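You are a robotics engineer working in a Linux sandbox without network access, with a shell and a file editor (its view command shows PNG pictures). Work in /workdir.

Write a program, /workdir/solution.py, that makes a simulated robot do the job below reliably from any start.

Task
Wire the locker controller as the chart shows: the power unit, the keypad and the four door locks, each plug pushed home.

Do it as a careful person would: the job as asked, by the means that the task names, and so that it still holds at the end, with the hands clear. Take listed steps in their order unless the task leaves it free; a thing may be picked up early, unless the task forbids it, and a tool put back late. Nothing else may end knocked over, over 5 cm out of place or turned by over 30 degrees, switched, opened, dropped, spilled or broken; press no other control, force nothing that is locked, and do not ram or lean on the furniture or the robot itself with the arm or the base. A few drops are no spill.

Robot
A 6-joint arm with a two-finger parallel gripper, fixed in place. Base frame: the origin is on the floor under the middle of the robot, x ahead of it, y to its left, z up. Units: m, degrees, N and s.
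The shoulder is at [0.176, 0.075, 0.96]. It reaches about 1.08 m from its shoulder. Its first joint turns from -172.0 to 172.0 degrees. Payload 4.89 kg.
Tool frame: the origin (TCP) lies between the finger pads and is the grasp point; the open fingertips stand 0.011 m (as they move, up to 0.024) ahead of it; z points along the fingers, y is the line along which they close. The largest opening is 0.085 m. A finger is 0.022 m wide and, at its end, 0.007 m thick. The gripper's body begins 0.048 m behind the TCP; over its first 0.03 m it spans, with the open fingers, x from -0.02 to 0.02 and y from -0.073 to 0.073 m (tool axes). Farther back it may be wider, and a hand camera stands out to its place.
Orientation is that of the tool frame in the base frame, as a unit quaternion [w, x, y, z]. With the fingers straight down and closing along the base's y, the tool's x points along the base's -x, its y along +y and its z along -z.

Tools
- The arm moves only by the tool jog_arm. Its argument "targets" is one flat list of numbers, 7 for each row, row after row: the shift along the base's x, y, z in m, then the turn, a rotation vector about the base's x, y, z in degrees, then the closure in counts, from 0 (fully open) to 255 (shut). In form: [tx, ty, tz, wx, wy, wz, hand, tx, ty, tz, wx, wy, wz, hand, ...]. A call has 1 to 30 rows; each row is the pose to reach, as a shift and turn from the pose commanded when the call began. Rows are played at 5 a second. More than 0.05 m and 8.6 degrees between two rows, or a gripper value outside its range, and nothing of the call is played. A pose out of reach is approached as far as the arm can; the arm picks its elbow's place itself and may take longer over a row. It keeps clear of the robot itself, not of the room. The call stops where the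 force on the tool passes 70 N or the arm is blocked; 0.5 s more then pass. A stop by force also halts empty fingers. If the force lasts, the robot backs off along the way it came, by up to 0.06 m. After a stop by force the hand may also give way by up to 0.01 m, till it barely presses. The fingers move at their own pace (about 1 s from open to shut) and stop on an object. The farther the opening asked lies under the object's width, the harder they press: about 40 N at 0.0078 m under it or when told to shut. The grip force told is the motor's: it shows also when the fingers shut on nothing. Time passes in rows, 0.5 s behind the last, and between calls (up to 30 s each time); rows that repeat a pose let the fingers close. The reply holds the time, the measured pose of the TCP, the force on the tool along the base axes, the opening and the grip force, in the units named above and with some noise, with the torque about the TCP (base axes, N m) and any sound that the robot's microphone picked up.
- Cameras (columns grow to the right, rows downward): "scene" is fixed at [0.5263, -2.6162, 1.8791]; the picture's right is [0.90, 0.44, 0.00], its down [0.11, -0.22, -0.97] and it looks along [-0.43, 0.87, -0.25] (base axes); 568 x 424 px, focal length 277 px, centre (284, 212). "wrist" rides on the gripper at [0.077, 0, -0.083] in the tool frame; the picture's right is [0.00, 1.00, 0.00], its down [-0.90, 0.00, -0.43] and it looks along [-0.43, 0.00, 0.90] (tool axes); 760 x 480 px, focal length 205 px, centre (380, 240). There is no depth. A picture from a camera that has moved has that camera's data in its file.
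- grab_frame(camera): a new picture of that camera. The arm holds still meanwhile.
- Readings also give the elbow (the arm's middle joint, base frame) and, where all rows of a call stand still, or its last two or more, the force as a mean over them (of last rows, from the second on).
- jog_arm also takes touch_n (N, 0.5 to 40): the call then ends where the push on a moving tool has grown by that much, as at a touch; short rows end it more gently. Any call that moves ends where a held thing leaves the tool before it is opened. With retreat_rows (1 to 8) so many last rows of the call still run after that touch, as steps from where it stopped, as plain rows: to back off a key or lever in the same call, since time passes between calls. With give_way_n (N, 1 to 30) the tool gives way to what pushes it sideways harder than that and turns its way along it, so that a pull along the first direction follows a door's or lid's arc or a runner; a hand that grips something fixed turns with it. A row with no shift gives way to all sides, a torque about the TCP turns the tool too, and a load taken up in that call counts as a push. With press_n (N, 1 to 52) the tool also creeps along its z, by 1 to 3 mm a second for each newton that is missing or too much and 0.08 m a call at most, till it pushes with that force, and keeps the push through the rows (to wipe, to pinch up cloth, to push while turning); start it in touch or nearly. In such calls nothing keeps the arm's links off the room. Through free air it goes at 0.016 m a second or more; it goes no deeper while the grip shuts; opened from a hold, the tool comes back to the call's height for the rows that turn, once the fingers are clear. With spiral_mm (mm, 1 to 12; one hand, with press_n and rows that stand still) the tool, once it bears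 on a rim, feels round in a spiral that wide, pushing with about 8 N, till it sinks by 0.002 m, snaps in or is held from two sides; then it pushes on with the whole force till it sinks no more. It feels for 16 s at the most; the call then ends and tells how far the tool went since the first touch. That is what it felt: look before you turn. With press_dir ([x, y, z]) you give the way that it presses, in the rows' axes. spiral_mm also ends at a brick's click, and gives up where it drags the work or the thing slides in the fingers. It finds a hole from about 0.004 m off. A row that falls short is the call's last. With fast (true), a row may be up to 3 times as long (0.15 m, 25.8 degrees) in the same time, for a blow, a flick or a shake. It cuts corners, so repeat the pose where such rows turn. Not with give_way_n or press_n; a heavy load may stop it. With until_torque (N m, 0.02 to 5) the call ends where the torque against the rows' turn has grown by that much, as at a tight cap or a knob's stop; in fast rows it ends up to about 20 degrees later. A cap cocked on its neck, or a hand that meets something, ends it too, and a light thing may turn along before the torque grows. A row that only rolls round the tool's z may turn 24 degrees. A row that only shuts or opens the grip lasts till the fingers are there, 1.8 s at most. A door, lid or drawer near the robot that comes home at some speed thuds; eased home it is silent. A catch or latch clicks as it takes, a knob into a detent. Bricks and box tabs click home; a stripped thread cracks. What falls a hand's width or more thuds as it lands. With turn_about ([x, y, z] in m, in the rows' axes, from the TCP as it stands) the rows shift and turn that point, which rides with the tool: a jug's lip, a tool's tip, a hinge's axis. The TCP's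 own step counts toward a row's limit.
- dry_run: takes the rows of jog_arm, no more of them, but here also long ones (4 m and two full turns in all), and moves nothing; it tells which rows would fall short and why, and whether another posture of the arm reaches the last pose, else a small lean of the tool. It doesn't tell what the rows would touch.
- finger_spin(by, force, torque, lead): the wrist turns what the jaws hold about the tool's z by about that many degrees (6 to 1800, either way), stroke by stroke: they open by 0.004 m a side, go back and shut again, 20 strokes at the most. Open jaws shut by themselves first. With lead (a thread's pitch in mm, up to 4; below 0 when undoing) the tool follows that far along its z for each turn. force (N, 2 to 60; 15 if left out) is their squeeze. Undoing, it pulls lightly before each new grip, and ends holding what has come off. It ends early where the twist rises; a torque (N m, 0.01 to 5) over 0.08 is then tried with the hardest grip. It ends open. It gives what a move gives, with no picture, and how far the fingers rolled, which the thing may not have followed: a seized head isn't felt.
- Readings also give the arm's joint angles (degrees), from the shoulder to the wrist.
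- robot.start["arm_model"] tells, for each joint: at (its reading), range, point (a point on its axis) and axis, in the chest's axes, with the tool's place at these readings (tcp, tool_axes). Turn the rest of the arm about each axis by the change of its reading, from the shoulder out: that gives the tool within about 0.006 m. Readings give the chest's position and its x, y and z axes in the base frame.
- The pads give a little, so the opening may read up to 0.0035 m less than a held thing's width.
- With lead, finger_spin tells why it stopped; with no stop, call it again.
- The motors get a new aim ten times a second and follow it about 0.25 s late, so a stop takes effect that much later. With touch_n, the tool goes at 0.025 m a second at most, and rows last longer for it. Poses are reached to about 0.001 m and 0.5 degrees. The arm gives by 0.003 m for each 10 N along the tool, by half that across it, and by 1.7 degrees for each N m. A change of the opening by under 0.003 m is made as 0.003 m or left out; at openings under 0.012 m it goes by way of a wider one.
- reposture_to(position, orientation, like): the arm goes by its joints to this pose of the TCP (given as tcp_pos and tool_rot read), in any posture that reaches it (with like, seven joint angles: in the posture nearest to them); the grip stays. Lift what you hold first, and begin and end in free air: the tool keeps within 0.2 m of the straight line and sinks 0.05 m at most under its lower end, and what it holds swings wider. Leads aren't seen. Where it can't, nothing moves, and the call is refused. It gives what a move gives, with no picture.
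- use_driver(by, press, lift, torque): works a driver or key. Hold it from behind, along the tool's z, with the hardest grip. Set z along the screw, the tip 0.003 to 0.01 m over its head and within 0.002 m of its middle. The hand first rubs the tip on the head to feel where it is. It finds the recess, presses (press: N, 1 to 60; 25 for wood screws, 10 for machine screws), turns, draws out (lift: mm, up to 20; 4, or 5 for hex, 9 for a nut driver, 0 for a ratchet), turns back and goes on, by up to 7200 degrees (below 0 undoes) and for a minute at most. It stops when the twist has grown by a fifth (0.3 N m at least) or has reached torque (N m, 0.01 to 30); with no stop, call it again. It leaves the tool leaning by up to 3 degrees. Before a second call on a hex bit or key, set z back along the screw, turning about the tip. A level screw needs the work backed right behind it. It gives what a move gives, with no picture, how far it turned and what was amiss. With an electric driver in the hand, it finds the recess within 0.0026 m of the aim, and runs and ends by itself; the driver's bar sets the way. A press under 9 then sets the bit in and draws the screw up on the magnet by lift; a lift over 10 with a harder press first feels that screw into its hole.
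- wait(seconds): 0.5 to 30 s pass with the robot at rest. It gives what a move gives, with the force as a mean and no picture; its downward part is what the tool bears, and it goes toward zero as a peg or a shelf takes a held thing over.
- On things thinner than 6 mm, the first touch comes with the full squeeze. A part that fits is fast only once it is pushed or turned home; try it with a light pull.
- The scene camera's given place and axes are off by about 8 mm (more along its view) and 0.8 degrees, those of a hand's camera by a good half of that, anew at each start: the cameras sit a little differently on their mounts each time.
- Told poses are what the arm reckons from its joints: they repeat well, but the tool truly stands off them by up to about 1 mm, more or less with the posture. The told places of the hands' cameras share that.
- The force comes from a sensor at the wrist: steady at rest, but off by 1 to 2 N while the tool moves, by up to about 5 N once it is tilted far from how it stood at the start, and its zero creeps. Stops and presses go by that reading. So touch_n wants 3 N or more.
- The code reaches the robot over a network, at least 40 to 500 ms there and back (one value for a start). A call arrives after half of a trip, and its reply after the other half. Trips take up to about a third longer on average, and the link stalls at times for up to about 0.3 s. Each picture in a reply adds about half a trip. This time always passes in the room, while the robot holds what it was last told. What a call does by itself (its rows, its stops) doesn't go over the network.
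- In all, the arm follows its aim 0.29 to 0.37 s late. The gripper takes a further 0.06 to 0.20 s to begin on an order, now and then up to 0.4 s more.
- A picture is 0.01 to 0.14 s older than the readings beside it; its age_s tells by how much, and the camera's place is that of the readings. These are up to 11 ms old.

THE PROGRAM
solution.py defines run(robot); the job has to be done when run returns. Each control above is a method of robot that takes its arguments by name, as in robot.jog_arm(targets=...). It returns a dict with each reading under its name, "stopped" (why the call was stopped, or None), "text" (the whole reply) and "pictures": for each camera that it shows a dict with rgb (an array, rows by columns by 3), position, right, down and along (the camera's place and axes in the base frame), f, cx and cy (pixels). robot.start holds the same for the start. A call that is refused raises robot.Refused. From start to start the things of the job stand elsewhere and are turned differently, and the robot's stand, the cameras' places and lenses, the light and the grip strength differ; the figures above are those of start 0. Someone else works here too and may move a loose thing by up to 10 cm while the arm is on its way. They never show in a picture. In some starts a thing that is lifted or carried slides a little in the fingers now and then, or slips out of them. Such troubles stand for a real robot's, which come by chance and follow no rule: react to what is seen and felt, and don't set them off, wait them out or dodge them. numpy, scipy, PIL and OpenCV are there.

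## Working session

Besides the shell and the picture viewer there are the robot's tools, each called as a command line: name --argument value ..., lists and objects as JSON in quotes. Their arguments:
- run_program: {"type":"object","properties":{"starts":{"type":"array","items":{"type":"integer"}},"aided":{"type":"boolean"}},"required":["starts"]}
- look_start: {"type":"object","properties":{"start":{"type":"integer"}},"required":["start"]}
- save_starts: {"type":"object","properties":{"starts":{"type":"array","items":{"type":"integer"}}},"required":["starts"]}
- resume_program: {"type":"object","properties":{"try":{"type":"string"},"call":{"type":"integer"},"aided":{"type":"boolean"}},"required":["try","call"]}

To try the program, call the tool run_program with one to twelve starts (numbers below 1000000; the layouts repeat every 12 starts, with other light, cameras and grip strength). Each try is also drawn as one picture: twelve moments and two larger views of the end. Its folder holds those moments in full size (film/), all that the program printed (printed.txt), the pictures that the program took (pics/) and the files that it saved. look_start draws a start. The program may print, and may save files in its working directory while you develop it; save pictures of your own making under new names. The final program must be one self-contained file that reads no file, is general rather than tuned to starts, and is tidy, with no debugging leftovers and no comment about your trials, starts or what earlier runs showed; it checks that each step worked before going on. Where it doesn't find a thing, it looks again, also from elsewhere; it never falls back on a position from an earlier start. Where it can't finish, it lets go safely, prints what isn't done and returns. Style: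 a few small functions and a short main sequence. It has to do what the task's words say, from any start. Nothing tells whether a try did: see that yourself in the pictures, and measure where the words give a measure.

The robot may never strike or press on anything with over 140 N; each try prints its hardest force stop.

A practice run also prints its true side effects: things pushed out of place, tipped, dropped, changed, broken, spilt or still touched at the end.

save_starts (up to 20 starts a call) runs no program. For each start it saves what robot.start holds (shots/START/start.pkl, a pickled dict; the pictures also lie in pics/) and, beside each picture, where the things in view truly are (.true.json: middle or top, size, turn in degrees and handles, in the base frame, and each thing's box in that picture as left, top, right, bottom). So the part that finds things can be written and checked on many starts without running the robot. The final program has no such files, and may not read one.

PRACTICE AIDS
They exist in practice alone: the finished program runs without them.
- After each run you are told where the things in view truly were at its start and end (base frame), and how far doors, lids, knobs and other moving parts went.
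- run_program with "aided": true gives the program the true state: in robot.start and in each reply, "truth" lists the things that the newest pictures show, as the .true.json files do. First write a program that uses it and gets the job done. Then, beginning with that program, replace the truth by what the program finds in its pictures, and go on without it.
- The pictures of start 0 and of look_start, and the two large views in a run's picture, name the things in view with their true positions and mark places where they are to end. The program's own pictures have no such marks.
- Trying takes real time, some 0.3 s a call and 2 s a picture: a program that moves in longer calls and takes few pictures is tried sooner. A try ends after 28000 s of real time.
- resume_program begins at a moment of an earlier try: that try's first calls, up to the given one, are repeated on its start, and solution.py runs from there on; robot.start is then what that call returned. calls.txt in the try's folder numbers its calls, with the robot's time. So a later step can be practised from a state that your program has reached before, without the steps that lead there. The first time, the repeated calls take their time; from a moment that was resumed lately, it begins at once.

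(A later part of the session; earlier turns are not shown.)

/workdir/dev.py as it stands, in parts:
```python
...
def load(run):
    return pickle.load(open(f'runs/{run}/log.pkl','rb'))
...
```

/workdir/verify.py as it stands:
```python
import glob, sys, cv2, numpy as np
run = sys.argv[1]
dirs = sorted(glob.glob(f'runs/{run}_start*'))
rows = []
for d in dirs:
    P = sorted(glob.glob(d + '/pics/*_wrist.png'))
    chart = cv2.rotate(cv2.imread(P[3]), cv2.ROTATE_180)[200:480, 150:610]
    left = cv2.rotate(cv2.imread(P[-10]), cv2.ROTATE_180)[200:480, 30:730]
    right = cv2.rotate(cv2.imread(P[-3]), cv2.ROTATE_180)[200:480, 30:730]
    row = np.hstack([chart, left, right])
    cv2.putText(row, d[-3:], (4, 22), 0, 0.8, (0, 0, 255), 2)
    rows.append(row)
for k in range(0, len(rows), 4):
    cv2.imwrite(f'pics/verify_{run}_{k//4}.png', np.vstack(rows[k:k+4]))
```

run_program --starts '[518400,518401,518402,518403,518404,518405,518406,518407,518408,518409,518410,518411]'

```text
start 518400: the program ran to its end; ended at 840 s after 427 calls; force stops 0; side effects: none; picture: runs/057_start518400/film.png
truly, at the start (base frame, m): black lead middle [0.532, 0.328, 0.743]; black plug middle [0.406, 0.464, 0.747], turned 43.0 degrees; black plug middle [0.657, 0.19, 0.747], turned -137.0 degrees; white lead middle [0.9, -0.049, 0.743]; white plug middle [0.747, 0.056, 0.747], turned 55.0 degrees; red lead middle [0.49, 0.295, 0.743]; red plug middle [0.368, 0.438, 0.747], turned 43.0 degrees; red plug middle [0.624, 0.164, 0.747], turned -137.0 degrees; yellow lead middle [0.639, 0.191, 0.743]; yellow plug middle [0.483, 0.295, 0.747], turned 56.0 degrees; yellow plug middle [0.794, 0.085, 0.747], turned -124.0 degrees; green lead middle [0.755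, -0.088, 0.745]; green plug middle [0.641, 0.061, 0.747], turned 34.0 degrees; green plug middle [0.852, -0.249, 0.747], turned -146.0 degrees
truly, at the end (base frame, m): black lead middle [0.583, 0.292, 0.759]; black plug middle [0.725, 0.23, 0.772], turned -46.0 degrees; white lead middle [0.925, -0.057, 0.76]; white plug middle [0.867, 0.089, 0.772], turned -45.0 degrees; white plug middle [1.071, -0.116, 0.772], turned -47.0 degrees; red lead middle [0.637, 0.209, 0.759]; red plug middle [0.783, 0.175, 0.772], turned -45.0 degrees; yellow lead middle [0.695, 0.148, 0.756]; yellow plug middle [0.84, 0.118, 0.772], turned -46.0 degrees; green lead middle [0.784, 0.058, 0.759]; green plug middle [0.755, 0.203, 0.772], turned -45.0 degrees; green plug middle [0.928, 0.03, 0.772], turned -45.0 degrees; blue lead middle [0.845, 0.001, 0.76]; blue plug middle [0.812, 0.147, 0.772], turned -45.0 degrees; blue plug middle [0.992, -0.034, 0.772], turned -46.0 degrees; wiring chart middle [1.027, 0.341, 0.873], turned -36.0 degrees
All twelve plugs are home.

start 518401: the program ran to its end; ended at 937 s after 462 calls; force stops 0; side effects: none; picture: runs/057_start518401/film.png
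truly, at the start (base frame, m): black lead middle [0.568, 0.297, 0.743]; black plug middle [0.712, 0.18, 0.747], turned -129.0 degrees; white lead middle [0.89, -0.011, 0.743]; white plug middle [0.787, 0.143, 0.747], turned 33.0 degrees; white plug middle [0.991, -0.167, 0.747], turned -147.0 degrees; red lead middle [0.484, 0.278, 0.743]; red plug middle [0.605, 0.135, 0.747], turned -139.0 degrees; yellow lead middle [0.491, 0.154, 0.743]; yellow plug middle [0.62, 0.018, 0.747], turned -136.0 degrees; green lead middle [0.876, -0.078, 0.743]; green plug middle [0.771, 0.077, 0.747], turned 34.0 degrees; green plug middle [0.979, -0.235, 0.747], turned -146.0 degrees; blue lead middle [0.903, -0.168, 0.743]; blue plug middle [0.799, -0.012, 0.747], turned 38.0 degrees; blue plug middle [1.028, -0.309, 0.747], turned -142.0 degrees
truly, at the end (base frame, m): black lead middle [0.58, 0.29, 0.76]; black plug middle [0.725, 0.23, 0.772], turned -45.0 degrees; white lead middle [0.927, -0.057, 0.76]; white plug middle [0.867, 0.088, 0.772], turned -44.0 degrees; white plug middle [1.072, -0.116, 0.772], turned -46.0 degrees; red lead middle [0.638, 0.209, 0.758]; red plug middle [0.783, 0.175, 0.772], turned -45.0 degrees; yellow lead middle [0.695, 0.147, 0.759]; yellow plug middle [0.84, 0.118, 0.772], turned -45.0 degrees; green lead middle [0.785, 0.059, 0.755]; green plug middle [0.755, 0.203, 0.772], turned -45.0 degrees; green plug middle [0.928, 0.03, 0.772], turned -45.0 degrees; blue lead middle [0.846, 0.001, 0.756]; blue plug middle [0.811, 0.146, 0.772], turned -45.0 degrees; blue plug middle [0.992, -0.034, 0.772], turned -45.0 degrees; wiring chart middle [1.024, 0.304, 0.873], turned -43.0 degrees
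All twelve plugs are home.

start 518402: the program ran to its end; ended at 770 s after 393 calls; force stops 0; side effects: none; picture: runs/057_start518402/film.png
truly, at the start (base frame, m): black lead middle [0.645, 0.34, 0.743]; black plug middle [0.768, 0.201, 0.747], turned -138.0 degrees; white lead middle [0.925, -0.021, 0.743]; white plug middle [0.783, 0.098, 0.747], turned 50.0 degrees; white plug middle [1.066, -0.141, 0.747], turned -130.0 degrees; red lead middle [0.513, 0.277, 0.743]; red plug middle [0.647, 0.147, 0.747], turned -134.0 degrees; yellow lead middle [0.422, 0.33, 0.743]; yellow plug middle [0.558, 0.2, 0.747], turned -137.0 degrees; green lead middle [0.814, 0.013, 0.743]; green plug middle [0.704, 0.166, 0.747], turned 40.0 degrees; green plug middle [0.943, -0.123, 0.747], turned -140.0 degrees; blue lead middle [0.882, -0.108, 0.743]; blue plug middle [0.746, 0.021, 0.747], turned 46.0 degrees; blue plug middle [1.016, -0.239, 0.747], turned -134.0 degrees
truly, at the end (base frame, m): black lead middle [0.58, 0.361, 0.76]; black plug middle [0.725, 0.301, 0.772], turned -45.0 degrees; white lead middle [0.926, 0.014, 0.761]; white plug middle [0.867, 0.159, 0.772], turned -45.0 degrees; white plug middle [1.072, -0.046, 0.772], turned -46.0 degrees; red lead middle [0.696, 0.218, 0.756]; red plug middle [0.84, 0.189, 0.772], turned -46.0 degrees; yellow lead middle [0.637, 0.28, 0.759]; yellow plug middle [0.783, 0.246, 0.772], turned -45.0 degrees; green lead middle [0.782, 0.127, 0.755]; green plug middle [0.755, 0.274, 0.772], turned -44.0 degrees; green plug middle [0.928, 0.101, 0.772], turned -45.0 degrees; blue lead middle [0.845, 0.072, 0.76]; blue plug middle [0.811, 0.217, 0.772], turned -45.0 degrees;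 blue plug middle [0.992, 0.037, 0.772], turned -46.0 degrees; wiring chart middle [1.058, 0.383, 0.873], turned -39.0 degrees
All twelve plugs are home.

start 518403: the program ran to its end; ended at 960 s after 438 calls; force stops 0; side effects: none; picture: runs/057_start518403/film.png
truly, at the start (base frame, m): black lead middle [0.607, 0.348, 0.743]; black plug middle [0.498, 0.497, 0.747], turned 36.0 degrees; black plug middle [0.715, 0.196, 0.747], turned -144.0 degrees; white lead middle [0.858, 0.116, 0.743]; white plug middle [0.728, 0.248, 0.747], turned 44.0 degrees; white plug middle [0.986, -0.018, 0.747], turned -136.0 degrees; red lead middle [0.536, 0.273, 0.743]; red plug middle [0.426, 0.425, 0.747], turned 35.0 degrees; red plug middle [0.643, 0.119, 0.747], turned -145.0 degrees; yellow lead middle [0.465, 0.325, 0.743]; yellow plug middle [0.373, 0.488, 0.747], turned 31.0 degrees; yellow plug middle [0.566, 0.167, 0.747], turned -149.0 degrees; green lead middle [0.908, -0.033, 0.743]; green plug middle [0.799, 0.12, 0.747], turned 35.0 degrees; green plug middle [1.016, -0.186, 0.747], turned -145.0 degrees; blue lead middle [0.883, -0.107, 0.743]
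truly, at the end (base frame, m): black lead middle [0.58, 0.36, 0.76]; black plug middle [0.725, 0.301, 0.772], turned -45.0 degrees; white lead middle [0.927, 0.014, 0.76]; white plug middle [0.867, 0.159, 0.772], turned -44.0 degrees; white plug middle [1.072, -0.046, 0.772], turned -46.0 degrees; red lead middle [0.696, 0.218, 0.758]; red plug middle [0.84, 0.189, 0.772], turned -45.0 degrees; yellow lead middle [0.637, 0.28, 0.757]; yellow plug middle [0.783, 0.246, 0.772], turned -45.0 degrees; green lead middle [0.785, 0.13, 0.755]; green plug middle [0.755, 0.274, 0.772], turned -45.0 degrees; green plug middle [0.928, 0.101, 0.772], turned -45.0 degrees; blue lead middle [0.847, 0.072, 0.756]; blue plug middle [0.811, 0.217, 0.772], turned -45.0 degrees; blue plug middle [0.992, 0.037, 0.772], turned -46.0 degrees
All twelve plugs are home.

start 518404: the program ran to its end; ended at 956 s after 481 calls; force stops 0; side effects: none; picture: runs/057_start518404/film.png
truly, at the start (base frame, m): black lead middle [0.603, 0.325, 0.743]; black plug middle [0.467, 0.452, 0.747], turned 47.0 degrees; black plug middle [0.737, 0.197, 0.747], turned -133.0 degrees; white lead middle [0.917, -0.001, 0.743]; white plug middle [0.781, 0.126, 0.747], turned 46.0 degrees; white plug middle [1.051, -0.13, 0.747], turned -134.0 degrees; red lead middle [0.561, 0.221, 0.743]; red plug middle [0.399, 0.317, 0.747], turned 59.0 degrees; red plug middle [0.72, 0.123, 0.747], turned -121.0 degrees; yellow lead middle [0.406, 0.292, 0.743]; yellow plug middle [0.302, 0.448, 0.747], turned 35.0 degrees; yellow plug middle [0.519, 0.142, 0.747], turned -145.0 degrees; green lead middle [0.806, 0.059, 0.743]; green plug middle [0.663, 0.18, 0.747], turned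 50.0 degrees; green plug middle [0.949, -0.062, 0.747], turned -128.0 degrees; blue lead middle [0.883, -0.155, 0.743]
truly, at the end (base frame, m): black plug middle [0.69, 0.266, 0.772], turned -45.0 degrees; white lead middle [0.886, -0.02, 0.762]; white plug middle [0.831, 0.123, 0.771], turned -42.0 degrees; white plug middle [1.035, -0.081, 0.772], turned -47.0 degrees; red lead middle [0.661, 0.183, 0.756]; red plug middle [0.804, 0.154, 0.772], turned -46.0 degrees; yellow lead middle [0.601, 0.245, 0.759]; yellow plug middle [0.748, 0.21, 0.772], turned -45.0 degrees; green lead middle [0.749, 0.094, 0.755]; green plug middle [0.72, 0.238, 0.772], turned -45.0 degrees; green plug middle [0.893, 0.065, 0.772], turned -45.0 degrees; blue lead middle [0.81, 0.036, 0.761]; blue plug middle [0.776, 0.182, 0.772], turned -45.0 degrees; blue plug middle [0.956, 0.002, 0.772], turned -45.0 degrees
All twelve plugs are home.

start 518405: the program ran to its end; ended at 771 s after 399 calls; force stops 0; side effects: none; picture: runs/057_start518405/film.png
truly, at the start (base frame, m): black lead middle [0.577, 0.275, 0.743]; black plug middle [0.434, 0.392, 0.747], turned 50.0 degrees; black plug middle [0.72, 0.155, 0.747], turned -130.0 degrees; white lead middle [0.784, 0.062, 0.743]; white plug middle [0.63, 0.16, 0.747], turned 62.0 degrees; red lead middle [0.418, 0.283, 0.743]; red plug middle [0.279, 0.41, 0.747], turned 47.0 degrees; red plug middle [0.555, 0.156, 0.747], turned -133.0 degrees; yellow lead middle [0.393, 0.217, 0.743]; yellow plug middle [0.517, 0.077, 0.747], turned -138.0 degrees; green lead middle [0.857, -0.027, 0.743]; green plug middle [0.7, 0.067, 0.747], turned 65.0 degrees; blue lead middle [0.663, -0.018, 0.743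]; blue plug middle [0.539, 0.123, 0.747], turned 41.0 degrees; blue plug middle [0.786, -0.159, 0.747], turned -139.0 degrees
truly, at the end (base frame, m): white lead middle [0.855, 0.014, 0.76]; white plug middle [0.796, 0.159, 0.772], turned -45.0 degrees; white plug middle [1.001, -0.046, 0.772], turned -46.0 degrees; red lead middle [0.567, 0.281, 0.756]; red plug middle [0.712, 0.246, 0.772], turned -45.0 degrees; yellow lead middle [0.624, 0.217, 0.759]; yellow plug middle [0.769, 0.189, 0.772], turned -45.0 degrees; green lead middle [0.776, 0.072, 0.756]; green plug middle [0.741, 0.217, 0.772], turned -45.0 degrees; green plug middle [0.921, 0.037, 0.772], turned -45.0 degrees; blue lead middle [0.713, 0.13, 0.757]; blue plug middle [0.684, 0.274, 0.772], turned -45.0 degrees; blue plug middle [0.857, 0.101, 0.772], turned -45.0 degrees
All twelve plugs are home.

start 518406: the program ran to its end; ended at 826 s after 410 calls; force stops 0; side effects: none; picture: runs/057_start518406/film.png
truly, at the start (base frame, m): black lead middle [0.554, 0.382, 0.743]; black plug middle [0.402, 0.488, 0.747], turned 55.0 degrees; black plug middle [0.705, 0.274, 0.747], turned -125.0 degrees; red lead middle [0.474, 0.288, 0.743]; red plug middle [0.337, 0.416, 0.747], turned 47.0 degrees; red plug middle [0.609, 0.158, 0.747], turned -133.0 degrees; yellow lead middle [0.394, 0.293, 0.743]; yellow plug middle [0.262, 0.427, 0.747], turned 44.0 degrees; yellow plug middle [0.524, 0.158, 0.747], turned -136.0 degrees; green lead middle [0.77, 0.043, 0.743]; blue lead middle [0.866, -0.059, 0.743]; blue plug middle [0.707, 0.04, 0.747], turned 58.0 degrees
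truly, at the end (base frame, m): black plug middle [0.69, 0.337, 0.772], turned -46.0 degrees; white lead middle [0.891, 0.049, 0.76]; white plug middle [0.831, 0.194, 0.772], turned -45.0 degrees; white plug middle [1.036, -0.01, 0.772], turned -46.0 degrees; red lead middle [0.66, 0.253, 0.756]; red plug middle [0.804, 0.224, 0.772], turned -46.0 degrees; yellow lead middle [0.602, 0.315, 0.759]; yellow plug middle [0.748, 0.281, 0.772], turned -45.0 degrees; green lead middle [0.749, 0.165, 0.755]; green plug middle [0.72, 0.309, 0.772], turned -45.0 degrees; green plug middle [0.893, 0.136, 0.772], turned -45.0 degrees; blue lead middle [0.81, 0.107, 0.759]; blue plug middle [0.776, 0.253, 0.772], turned -45.0 degrees; blue plug middle [0.956, 0.072, 0.772], turned -45.0 degrees
All twelve plugs are home.

start 518407: the program ran to its end; ended at 893 s after 395 calls; force stops 0; side effects: none; picture: runs/057_start518407/film.png
truly, at the start (base frame, m): black lead middle [0.544, 0.385, 0.743]; black plug middle [0.66, 0.242, 0.747], turned -143.0 degrees; white lead middle [0.882, 0.095, 0.743]; white plug middle [0.764, 0.237, 0.747], turned 39.0 degrees; white plug middle [0.999, -0.049, 0.747], turned -141.0 degrees; red lead middle [0.532, 0.27, 0.743]; red plug middle [0.381, 0.383, 0.747], turned 53.0 degrees; red plug middle [0.68, 0.156, 0.747], turned -127.0 degrees; yellow lead middle [0.466, 0.391, 0.744]; yellow plug middle [0.638, 0.317, 0.748], turned -109.0 degrees; green lead middle [0.868, -0.013, 0.744]; green plug middle [0.74, 0.121, 0.747], turned 43.0 degrees; blue lead middle [0.908, -0.042, 0.743]
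truly, at the end (base frame, m): black lead middle [0.58, 0.361, 0.76]; black plug middle [0.725, 0.301, 0.772], turned -45.0 degrees; white lead middle [0.927, 0.014, 0.754]; white plug middle [0.867, 0.159, 0.771], turned -45.0 degrees; white plug middle [1.071, -0.045, 0.772], turned -48.0 degrees; red lead middle [0.696, 0.217, 0.759]; red plug middle [0.84, 0.189, 0.772], turned -45.0 degrees; yellow lead middle [0.638, 0.281, 0.756]; yellow plug middle [0.783, 0.246, 0.772], turned -46.0 degrees; green lead middle [0.784, 0.129, 0.757]; green plug middle [0.755, 0.274, 0.772], turned -45.0 degrees; green plug middle [0.928, 0.101, 0.772], turned -45.0 degrees; blue lead middle [0.846, 0.072, 0.756]; blue plug middle [0.812, 0.217, 0.772], turned -45.0 degrees; blue plug middle [0.992, 0.037, 0.772], turned -45.0 degrees; wiring chart middle [1.015, 0.388, 0.873], turned -47.0 degrees
All twelve plugs are home.

start 518408: the program ran to its end; ended at 977 s after 436 calls; force stops 0; side effects: none; picture: runs/057_start518408/film.png
truly, at the start (base frame, m): black lead middle [0.819, -0.228, 0.743]; black plug middle [0.942, -0.089, 0.747], turned -42.0 degrees; black plug middle [0.695, -0.366, 0.747], turned 138.0 degrees; white lead middle [0.411, -0.606, 0.743]; white plug middle [0.568, -0.507, 0.747], turned -58.0 degrees; white plug middle [0.253, -0.702, 0.747], turned 122.0 degrees; red lead middle [0.72, -0.297, 0.743]; red plug middle [0.846, -0.158, 0.747], turned -42.0 degrees; red plug middle [0.592, -0.435, 0.747], turned 138.0 degrees; yellow plug middle [0.596, -0.24, 0.747], turned 133.0 degrees; green lead middle [0.39, -0.474, 0.744]; green plug middle [0.477, -0.307, 0.747], turned -25.0 degrees; green plug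 middle [0.272, -0.617, 0.747], turned 133.0 degrees; blue lead middle [0.373, -0.436, 0.743]; blue plug middle [0.538, -0.347, 0.747], turned -60.0 degrees; blue plug middle [0.211, -0.531, 0.747], turned 120.0 degrees
truly, at the end (base frame, m): white lead middle [0.403, -0.609, 0.76]; white plug middle [0.548, -0.549, 0.772], turned -135.0 degrees; white plug middle [0.343, -0.753, 0.772], turned -135.0 degrees; red lead middle [0.607, -0.377, 0.755]; red plug middle [0.578, -0.521, 0.772], turned -136.0 degrees; green lead middle [0.461, -0.528, 0.757]; green plug middle [0.606, -0.493, 0.772], turned -135.0 degrees; green plug middle [0.426, -0.673, 0.772], turned -135.0 degrees; blue lead middle [0.518, -0.465, 0.757]; blue plug middle [0.49, -0.61, 0.772], turned -135.0 degrees; wiring chart middle [0.779, -0.718, 0.873], turned -147.0 degrees
All twelve plugs are home.

start 518409: the program ran to its end; ended at 916 s after 413 calls; force stops 0; side effects: none; picture: runs/057_start518409/film.png
truly, at the start (base frame, m): black lead middle [0.542, 0.259, 0.744]; black plug middle [0.398, 0.375, 0.747], turned 51.0 degrees; black plug middle [0.684, 0.139, 0.747], turned -129.0 degrees; white lead middle [0.879, -0.041, 0.745]; white plug middle [0.726, 0.072, 0.747], turned 49.0 degrees; red lead middle [0.582, 0.206, 0.743]; red plug middle [0.487, 0.368, 0.747], turned 30.0 degrees; red plug middle [0.674, 0.044, 0.747], turned -150.0 degrees; yellow lead middle [0.444, 0.239, 0.743]; yellow plug middle [0.295, 0.353, 0.747], turned 52.0 degrees; yellow plug middle [0.592, 0.124, 0.747], turned -128.0 degrees; green lead middle [0.886, -0.132, 0.743]; green plug middle [0.802, 0.035, 0.747], turned 26.0 degrees; green plug middle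 [0.968, -0.301, 0.747], turned -154.0 degrees; blue lead middle [0.771, -0.098, 0.743]; blue plug middle [0.622, 0.015, 0.747], turned 53.0 degrees
truly, at the end (base frame, m): black plug middle [0.69, 0.195, 0.772], turned -46.0 degrees; white lead middle [0.889, -0.092, 0.76]; white plug middle [0.831, 0.053, 0.772], turned -44.0 degrees; white plug middle [1.036, -0.152, 0.772], turned -45.0 degrees; red lead middle [0.661, 0.112, 0.755]; red plug middle [0.804, 0.083, 0.772], turned -45.0 degrees; yellow lead middle [0.601, 0.174, 0.758]; yellow plug middle [0.748, 0.14, 0.772], turned -45.0 degrees; green lead middle [0.814, -0.033, 0.754]; green plug middle [0.776, 0.111, 0.772], turned -45.0 degrees; green plug middle [0.956, -0.069, 0.772], turned -45.0 degrees; blue lead middle [0.748, 0.023, 0.76]; blue plug middle [0.719, 0.168, 0.772], turned -45.0 degrees; blue plug middle [0.893, -0.005, 0.772], turned -45.0 degrees
All twelve plugs are home.

start 518410: the program ran to its end; ended at 5989 s after 2499 calls; force stops 0; side effects: none; picture: runs/057_start518410/film.png
truly, at the start (base frame, m): black lead middle [0.549, 0.37, 0.743]; black plug middle [0.42, 0.503, 0.747], turned 44.0 degrees; black plug middle [0.677, 0.235, 0.747], turned -136.0 degrees; white lead middle [0.842, -0.005, 0.743]; white plug middle [0.722, 0.135, 0.747], turned 40.0 degrees; white plug middle [0.962, -0.147, 0.747], turned -140.0 degrees; red lead middle [0.492, 0.305, 0.743]; red plug middle [0.359, 0.438, 0.747], turned 45.0 degrees; red plug middle [0.623, 0.172, 0.747], turned -135.0 degrees; yellow lead middle [0.401, 0.214, 0.743]; yellow plug middle [0.528, 0.077, 0.747], turned -137.0 degrees; green lead middle [0.908, -0.089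, 0.745]; green plug middle [0.736, -0.008, 0.747], turned 57.0 degrees; green plug middle [1.051, -0.211, 0.747], turned -123.0 degrees; blue lead middle [0.816, -0.072, 0.743]; blue plug middle [0.707, 0.08, 0.747], turned 35.0 degrees
truly, at the end (base frame, m): white lead middle [0.889, -0.023, 0.756]; white plug middle [0.832, 0.123, 0.772], turned -41.0 degrees; red lead middle [0.603, 0.245, 0.755]; yellow lead middle [0.658, 0.183, 0.758]; yellow plug middle [0.631, 0.327, 0.772], turned -44.0 degrees; yellow plug middle [0.804, 0.154, 0.772], turned -47.0 degrees; green lead middle [0.795, -0.005, 0.758]; green plug middle [0.649, 0.025, 0.753], turned -180.0 degrees; green plug middle [0.956, 0.002, 0.772], turned -47.0 degrees; blue lead middle [0.75, 0.092, 0.755]; blue plug middle [0.892, 0.066, 0.772], turned -47.0 degrees
Not done: no plug is home in C.

start 518411: the program ran to its end; ended at 847 s after 400 calls; force stops 0; side effects: none; picture: runs/057_start518411/film.png
truly, at the start (base frame, m): black lead middle [0.602, 0.292, 0.743]; black plug middle [0.466, 0.419, 0.747], turned 47.0 degrees; black plug middle [0.737, 0.165, 0.747], turned -133.0 degrees; white lead middle [0.79, 0.043, 0.743]; white plug middle [0.651, 0.165, 0.747], turned 48.0 degrees; white plug middle [0.928, -0.081, 0.747], turned -132.0 degrees; red lead middle [0.427, 0.344, 0.743]; red plug middle [0.326, 0.503, 0.747], turned 32.0 degrees; red plug middle [0.526, 0.186, 0.747], turned -148.0 degrees; yellow lead middle [0.446, 0.148, 0.743]; yellow plug middle [0.316, 0.283, 0.747], turned 44.0 degrees; yellow plug middle [0.574, 0.011, 0.747], turned -136.0 degrees; green lead middle [0.909, -0.073, 0.743]; green plug middle [0.754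, 0.032, 0.747], turned 57.0 degrees
truly, at the end (base frame, m): white lead middle [0.856, 0.014, 0.76]; white plug middle [0.796, 0.159, 0.772], turned -44.0 degrees; white plug middle [1.001, -0.046, 0.772], turned -45.0 degrees; red plug middle [0.712, 0.246, 0.772], turned -45.0 degrees; yellow lead middle [0.624, 0.217, 0.761]; yellow plug middle [0.769, 0.189, 0.772], turned -45.0 degrees; green lead middle [0.776, 0.071, 0.756]; green plug middle [0.741, 0.217, 0.772], turned -44.0 degrees; green plug middle [0.921, 0.037, 0.772], turned -46.0 degrees; blue lead middle [0.713, 0.13, 0.758]; blue plug middle [0.857, 0.101, 0.772], turned -45.0 degrees; wiring chart middle [0.917, 0.376, 0.873], turned -53.0 degrees
All twelve plugs are home.
```

```bash
cd /workdir && python3 verify4.py 057; python3 verify.py 057; ls runs/057_start518410/pics | wc -l; cat wshots.py; cat mshots.py; cat lg.py; cat debug.py; cat build.py
```

```text
518400 KP2PK2114433 finished PK2143 ['drag'] end repush 0
518401 PPKK34311422 finished PK3142 ['failed@061', 'drag'] end repush 1
518402 PPKK33224141 finished PK3241 [] end repush 0
518403 KPPK31244321 finished PK4321 ['failed@063', 'drag'] end repush 0
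518404 K3PPK3422141 finished PK3241 ['drag', 'failed@284'] end repush 0
518405 4PKPK4113322 finished PK4132 [] end repush 0
518406 KPPK43322141 finished PK3241 ['repush'] end repush 0
518407 KPPK41323412 finished PK3412 [] end repush 0
518408 P2PKK3241134 finished PK2134 ['failed@064', 'drag'] end repush 0
518409 P4K2PK124313 finished PK2413 ['drag'] end repush 0
runs/057_start518410 unfinished
518411 P4PKK1413322 finished PK4132 [] end repush 0
592
import pickle,sys,cv2,numpy as np
T=[]
for run in sys.argv[1:]:
  R=pickle.load(open(f'runs/{run}/rec.pkl','rb'))
  for s in R['shots']:
    if s['where']=='overview':
        im=cv2.imdecode(s['pic']['rgb'],1)[...,::-1]
        im=np.ascontiguousarray(cv2.resize(cv2.rotate(im,cv2.ROTATE_180)[215:435,110:630],None,fx=1.15,fy=1.15,interpolation=cv2.INTER_CUBIC))
        cv2.putText(im,run[:3]+' '+str(s['call']),(4,245),0,0.7,(0,0,255),2); T.append(im)
n=3 if len(T)>4 or len(T)==3 else 2
while len(T)%n: T.append(T[0]*0)
cv2.imwrite('pics/m.png',np.vstack([np.hstack(T[i:i+n]) for i in range(0,len(T),n)]))
import pickle,sys,cv2,numpy as np
R=pickle.load(open(f'runs/{sys.argv[1]}/rec.pkl','rb'))
T=[]
for s in R['shots']:
    if s['where'] in sys.argv[2].split(','):
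        im=cv2.imdecode(s['pic']['rgb'],1)[...,::-1]
        im=np.ascontiguousarray(cv2.resize(cv2.rotate(im,cv2.ROTATE_180)[190:370,260:500],None,fx=1.6,fy=1.6,interpolation=cv2.INTER_CUBIC))
        cv2.putText(im,str(s['call']),(4,22),0,0.7,(0,0,255),2); T.append(im)
n=int(sys.argv[3]) if len(sys.argv)>3 else 4
while len(T)%n: T.append(T[0]*0)
cv2.imwrite('pics/m.png',np.vstack([np.hstack(T[i:i+n]) for i in range(0,len(T),n)]))
import sys,re
def blocks(run):
    t=open(f'/workdir/runs/{run}/log.txt').read().replace('np.float64','').replace('stopped in row','row').replace('the force on the tool changed by as much as was asked; the commanded pose now lies ','touch ').replace(' p0.0 r0.0','')
    out=[]
    for b in re.split(r'\n(?=#)',t):
        L=[l for i,l in enumerate(b.split('\n')) if not l.startswith('  plan') or not any(x.startswith('  plan') for x in b.split('\n')[i+1:])]
        out.append('\n'.join(L))
    return out
if __name__=='__main__':
    mode=sys.argv[1]
    for run in sys.argv[2:]:
        print('==',run); B=blocks(run)[1:]
        for b in B:
            odd='FAILED' in b or b.count('  push')>2 or 'heard' in b or 'stopped' in b
            if mode=='a' or mode=='f' and odd: print(b if b is not B[-1] else b.split('  seated?')[0])
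            elif mode=='s': print(b.split('\n')[0],'FAILED' if 'FAILED' in b else '')


import pickle
LOG = []
def log(*a):
    LOG.append(" ".join(map(str, a)))
def show(p):
    return f"{p.colour}({p.pose[0,3]*1000:.0f},{p.pose[1,3]*1000:.0f},{heading(p.pose[:,0]):.0f}d s{p.score:.2f})"
def show_rel(m):
    e = Rotation.from_matrix(m[:3, :3]).as_euler("ZYX", degrees=True)
    return f"[{m[0,3]*1000:.1f} {m[1,3]*1000:.1f} {m[2,3]*1000:.1f} y{e[0]:.1f} p{e[1]:.1f} r{e[2]:.1f}]"
def odd_text(arm):
    skip = ("clock", "tcp_pos", "tool_rot", "contact_force", "mean force", "torque", "opening", "finger_force", "joint", "elbow", "chest")
    return " | ".join(l for l in arm.reading["text"].split("\n") if not l.startswith(skip))
def true_rel(arm, plug):
    T = [t for t in arm.robot.truth if t["name"] == plug.colour + " plug"]
    if not T: return "-"
    m = inv(arm.bench @ plug.pose)
    t = min(T, key=lambda t: norm(apply(m, t["centre"])))
    e = apply(m, t["centre"]) * 1000 - ({"black": -1, "white": -1.5}.get(plug.colour, 0.5) + 1, 0, 0)
    return f"[{e[0]:.1f} {e[1]:.1f} {e[2]:.1f} y{(t['yaw'] + 90 - heading((arm.bench @ plug.pose)[:, 0]) + 180) % 360 - 180:.0f} t{t.get('tilt', 0)}]"
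class Recorder:
    def __init__(s, robot):
        s.r, s.start, s.Refused, s.truth, s.shots, s.last, s.info, s.n = robot, robot.start, robot.Refused, [], [], robot.start, {}, 0
    def jog_arm(s, **k):
        s.n += 1; s.last = s.r.jog_arm(**k)
        if "heard" in s.last["text"] and "heard: snap\n" not in s.last["text"] + "\n": log("   heard", s.last["text"].partition("heard:")[2][:60].split("\n")[0], "call", s.n)
        return s.last
    def wait(s, **k):
        s.n += 1; s.last = s.r.wait(**k); return s.last
    def grab_frame(s, **k):
        s.n += 1; r = s.r.grab_frame(**k); s.truth = r.get("truth", [])
        import sys
        pic = dict(r["pictures"]["wrist"]); pic["rgb"] = cv2.imencode(".png", pic["rgb"])[1]
        s.shots.append(dict(call=s.n, where=sys._getframe(2).f_code.co_name, line=len(LOG), pic=pic, truth=s.truth,
                            reading={k: v for k, v in s.last.items() if k not in ("pictures", "truth", "arm_model")}))
        return r
    def note(s, **k): s.info.update(k)
    def save(s): open("log.txt", "w").write("\n".join(LOG) + "\n"); print("failures", sum("FAILED" in l for l in LOG)); pickle.dump(dict(s.info, shots=s.shots, log=LOG), open("rec.pkl", "wb"))
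import sys,re
s=''.join(open(f'/workdir/part{k}.py').read() for k in (1,2,3))
if 'final' in sys.argv:
    s=''.join(l for l in s.splitlines(True) if not l.rstrip().endswith('# DEV'))
    s=s.replace('\n\n\n    def ','\n\n    def ').rstrip()+'\n'
else:
    s+=open('/workdir/debug.py').read()
    for a in sys.argv[1:]: s+='\n'+open(a).read()
open('/workdir/solution.py','w').write(s); compile(s,'s','exec'); print(len(s.splitlines()),'lines')
```

View /workdir/runs/057_start518410/film.png

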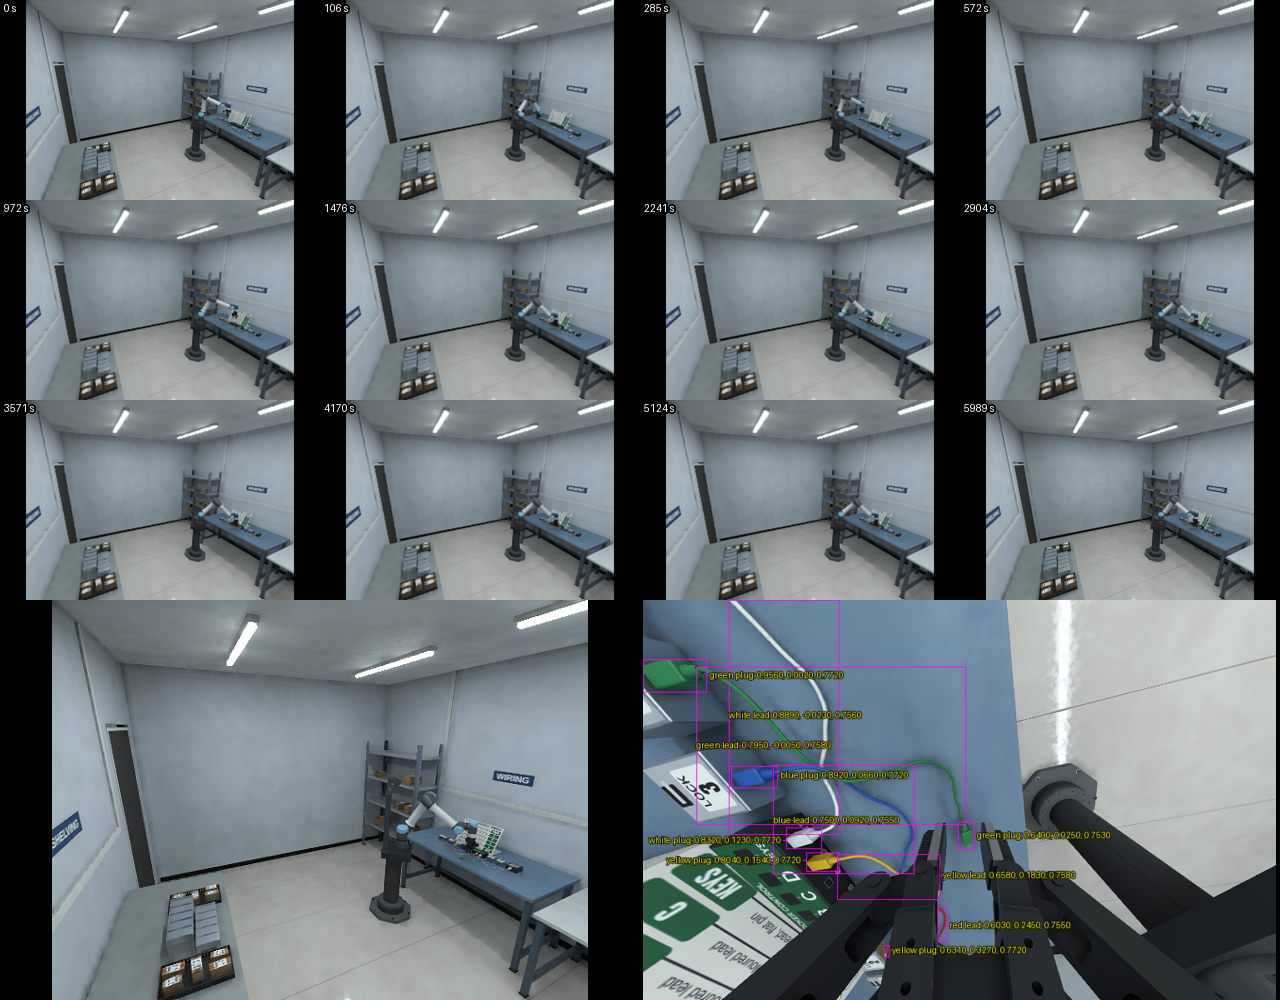

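```bash
cd /workdir && cat > seq.py <<'EOF'
import glob, json, sys, numpy as np
d = 'runs/' + sys.argv[1]
J = sorted(glob.glob(d + '/pics/*_wrist.json'), key=lambda s: int(s.split('/')[-1].split('_')[0]))
out = []
for j in J:
    c = json.load(open(j))
    out.append(f"{j.split('/')[-1].split('_')[0]}:{(c['position'][2]-0.74)*100:.0f}")
print(' '.join(out))
EOF
python3 seq.py 057_start518410
```

```text
000:35 002:46 005:32 007:27 010:25 014:17 016:14 019:10 021:14 024:14 026:13 029:14 031:13 034:13 036:14 039:12 041:12 044:30 047:31 050:31 052:31 055:31 058:31 063:18 066:16 089:19 091:31 094:31 096:31 100:18 102:16 124:19 126:31 129:31 131:31 135:18 137:16 155:19 157:31 159:31 162:31 166:15 168:13 184:19 187:31 189:31 191:31 195:14 197:12 215:19 217:31 219:30 221:31 225:18 227:16 246:19 248:31 251:31 253:30 256:18 258:16 276:19 278:31 280:31 282:31 285:18 287:16 307:19 309:31 311:31 313:30 315:31 317:31 320:31 322:31 326:18 328:16 343:19 345:30 347:31 349:31 353:18 355:16 375:19 377:30 379:31 381:31 385:18 387:16 402:19 404:31 406:31 408:31 412:18 414:16 456:31 459:31 461:31 465:18 467:16 518:31 520:31 522:31 525:18 527:16 574:30 576:31 578:31 581:18 584:16 632:30 634:31 636:31 639:18 641:16 698:31 700:30 702:31 705:18 707:16 756:30 758:31 760:31 763:18 765:16 811:30 813:31 815:31 818:18 820:16 871:31 873:31 875:31 878:18 880:16 937:31 939:30 941:31 944:18 946:16 996:30 998:31 1000:31 1004:18 1006:16 1057:31 1059:31 1061:31 1064:18 1066:16 1115:30 1117:31 1119:30 1122:18 1124:16 1177:30 1179:31 1181:31 1184:18 1186:16 1240:31 1242:31 1244:31 1247:18 1249:16 1301:31 1303:31 1305:31 1308:18 1310:16 1361:31 1363:31 1365:30 1368:18 1370:16 1418:31 1421:31 1423:31 1426:18 1428:16 1482:30 1484:31 1486:31 1489:18 1491:16 1546:30 1548:31 1550:31 1553:18 1555:16 1602:30 1604:31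 1606:31 1609:18 1611:16 1664:30 1666:31 1668:31 1671:18 1673:16 1726:31 1728:30 1730:30 1733:18 1735:16 1781:31 1783:31 1785:31 1788:18 1790:16 1841:31 1843:31 1845:31 1848:18 1850:16 1902:31 1904:31 1906:30 1909:18 1911:16 1964:31 1966:31 1968:31 1971:18 1973:16 1982:23 1994:31 1996:31 1998:31 2001:18 2003:16 2056:31 2058:30 2060:31 2063:18 2065:16 2113:31 2115:31 2117:31 2121:18 2123:16 2132:23 2142:31 2144:31 2146:31 2149:18 2151:16 2196:31 2198:31 2200:31 2203:18 2205:16 2252:31 2254:31 2256:31 2259:18 2261:16 2269:23 2285:31 2287:31 2289:31 2292:18 2294:16 2351:31 2353:31 2355:30 2358:18 2360:16 2412:31 2414:31 2416:31 2419:18 2421:16 2431:23 2443:31 2445:31 2447:31 2450:18 2452:16 2496:31 2498:31 2500:31 2503:18 2505:16 2526:31 2528:31 2530:31 2533:18 2535:16 2558:31 2560:31 2562:31 2565:18 2567:16 2575:23
```

```bash
cd /workdir && cat > tiles.py <<'EOF'
import sys, cv2, numpy as np
d = 'runs/' + sys.argv[1]
mode = sys.argv[2]
T = []
for k in sys.argv[3:]:
    im = cv2.rotate(cv2.imread(f'{d}/pics/{int(k):03d}_wrist.png'), cv2.ROTATE_180)
    if mode == 'w': im = cv2.resize(im[215:435,110:630], None, fx=1.15, fy=1.15, interpolation=cv2.INTER_CUBIC); n = 3
    elif mode == 'f': im = cv2.resize(im, None, fx=0.8, fy=0.8, interpolation=cv2.INTER_AREA); n = 3
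    else: im = cv2.resize(im[190:370,260:500], None, fx=1.8, fy=1.8, interpolation=cv2.INTER_CUBIC); n = 4
    im = np.ascontiguousarray(im)
    cv2.putText(im, k, (4, im.shape[0] - 8), 0, 0.7, (0, 0, 255), 2); T.append(im)
while len(T) % n: T.append(T[0] * 0)
cv2.imwrite('pics/m.png', np.vstack([np.hstack(T[i:i + n]) for i in range(0, len(T), n)]))
EOF
python3 tiles.py 057_start518410 w 55 129 159 189 219 251 280 311 347 379 406 459 520 576 634
```

```text
(no output)
```

View /workdir/pics/m.png

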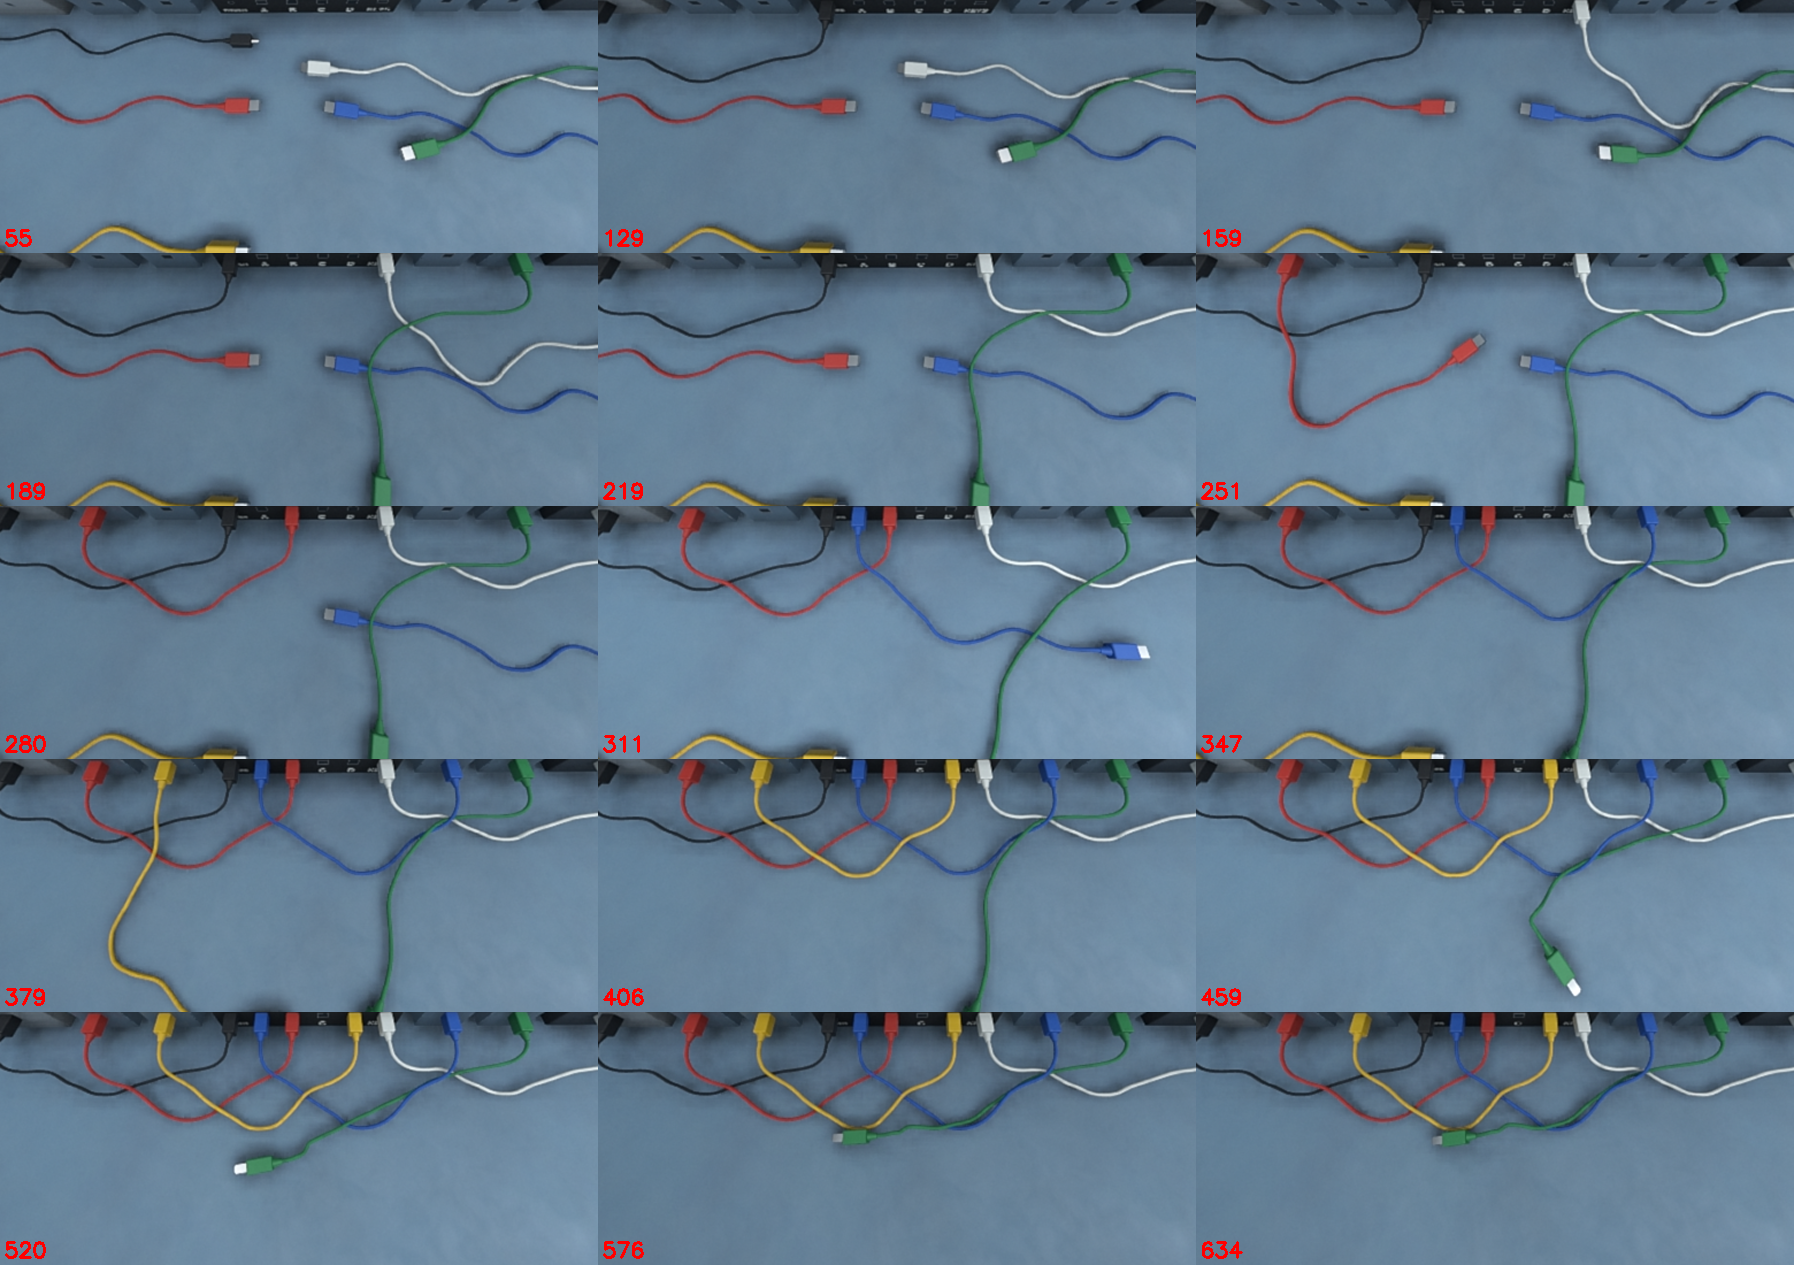

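```bash
cd /workdir && python3 tiles.py 057_start518410 c 166 168 412 414 465 467 525 527 581 584 639 641 705 707 763 765 && cp pics/m.png pics/m1.png && python3 seq.py 056_start310 && cat part3.py | grep -n "DEV" | head -50
```

```text
000:37 002:46 005:30 007:26 010:24 014:16 016:13 019:8 021:13 024:13 026:12 029:13 031:12 034:12 036:13 039:10 041:10 044:31 047:30 050:31 052:30 055:31 058:31 063:18 066:16 088:19 090:31 093:31 095:31 099:18 101:16 122:19 124:30 126:31 129:31 132:18 134:16 153:19 155:31 158:31 160:31 165:15 167:13 188:19 190:31 192:31 194:30 198:14 200:12 220:19 222:31 224:30 226:31 230:18 232:16 247:19 249:30 251:31 254:31 257:18 259:16 274:19 276:30 278:31 281:31 284:18 286:16 304:19 306:31 309:31 311:31 314:18 316:16 333:19 335:31 337:30 340:31 343:18 345:16 362:19 364:31 366:30 368:31 373:18 375:16 393:19 395:31 397:31 399:31 402:18 404:16 419:19 421:19 423:19 426:19 428:19 430:19 432:20 434:19 436:19 438:19 440:19 442:19 444:19
25:    def force(self):  # DEV
26:        return np.array(self.reading["contact_force"]) @ self.bench[:3, :3]  # DEV
62:        if self.reading["stopped"] and not (options.get("touch_n", 0) > 20 and "as much as was asked" in self.reading["stopped"]): log("   stopped:", self.reading["stopped"][:100], self.force().round(1), options, "call", self.robot.n)  # DEV
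142:        log("support", support, "mount", (arm.mount * 1000).round(1))  # DEV
146:            log("sockets", (apply(inv(frame), sockets) * 1000).round(1).tolist(), "bench", arm.bench[:3, 3].round(4), heading(arm.bench[:, 0]))  # DEV
157:        log("chart", letters)  # DEV
197:    log("  seated?", show_rel(inv(seat(socket)) @ plug.pose), round(plug.score, 2), round(on_top(view, plug.pose, view.shares[colour]), 2), "truth", true_rel(arm, Plug(colour, seat(socket), 1)))  # DEV
220:    return np.min([z + 0.0015, np.maximum(-x, z - DEVICE_HEIGHT), *plugs])
249:    log("  plan", np.round(min(options), 1))  # DEV
263:        log("  look", *[[show(p) for p in ps] for ps in seen])  # DEV
270:            log("  both", show(plug), show_rel(pose((0, 0, -0.0075)) @ plug.pose), round(on_top(views[1], plug.pose, foreign(views[1], plug.colour)), 2), "truth", true_rel(arm, plug))  # DEV
286:    log("  take", show_rel(inv(tool) @ arm.tool()))  # DEV
295:    log("  push", show_rel(inv(seat(socket)) @ arm.tool() @ inv(grasp)), arm.force().round(1), arm.sounds * (force != 32), force)  # DEV
323:        if y == z == 0: arm.look(); log("  standoff", slant, arm.reading["opening"], "truth", true_rel(arm, Plug(colour, arm.tool() @ inv(grasp), 1)), np.round(arm.posture(arm.tool()), 3))  # DEV
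343:    log("  put down at", show_rel(spot))  # DEV
350:    log("  straighten", arm.reading["opening"])  # DEV
358:    log("  roll over", side)  # DEV
368:    log("  drag", colour, cord is not None and show_rel(cord), "call", arm.robot.n)  # DEV
376:        log("  width", arm.reading["opening"], arm.force().round(1))  # DEV
404:    log("  width", width, arm.force().round(1))  # DEV
408:        log("  lifted", arm.reading["opening"])  # DEV
531:        log("#", name, name in plugs and show(plugs[name]), "call", arm.robot.n, "of", len(plugs))  # DEV
536:            log("  FAILED")  # DEV
539:            if lost: log("  LOST", lost)  # DEV
552:    robot = Recorder(robot)  # DEV
558:        robot.note(bench=arm.bench, mount=arm.mount, sockets=sockets)  # DEV
562:    finally:  # DEV
563:        robot.save()  # DEV
```

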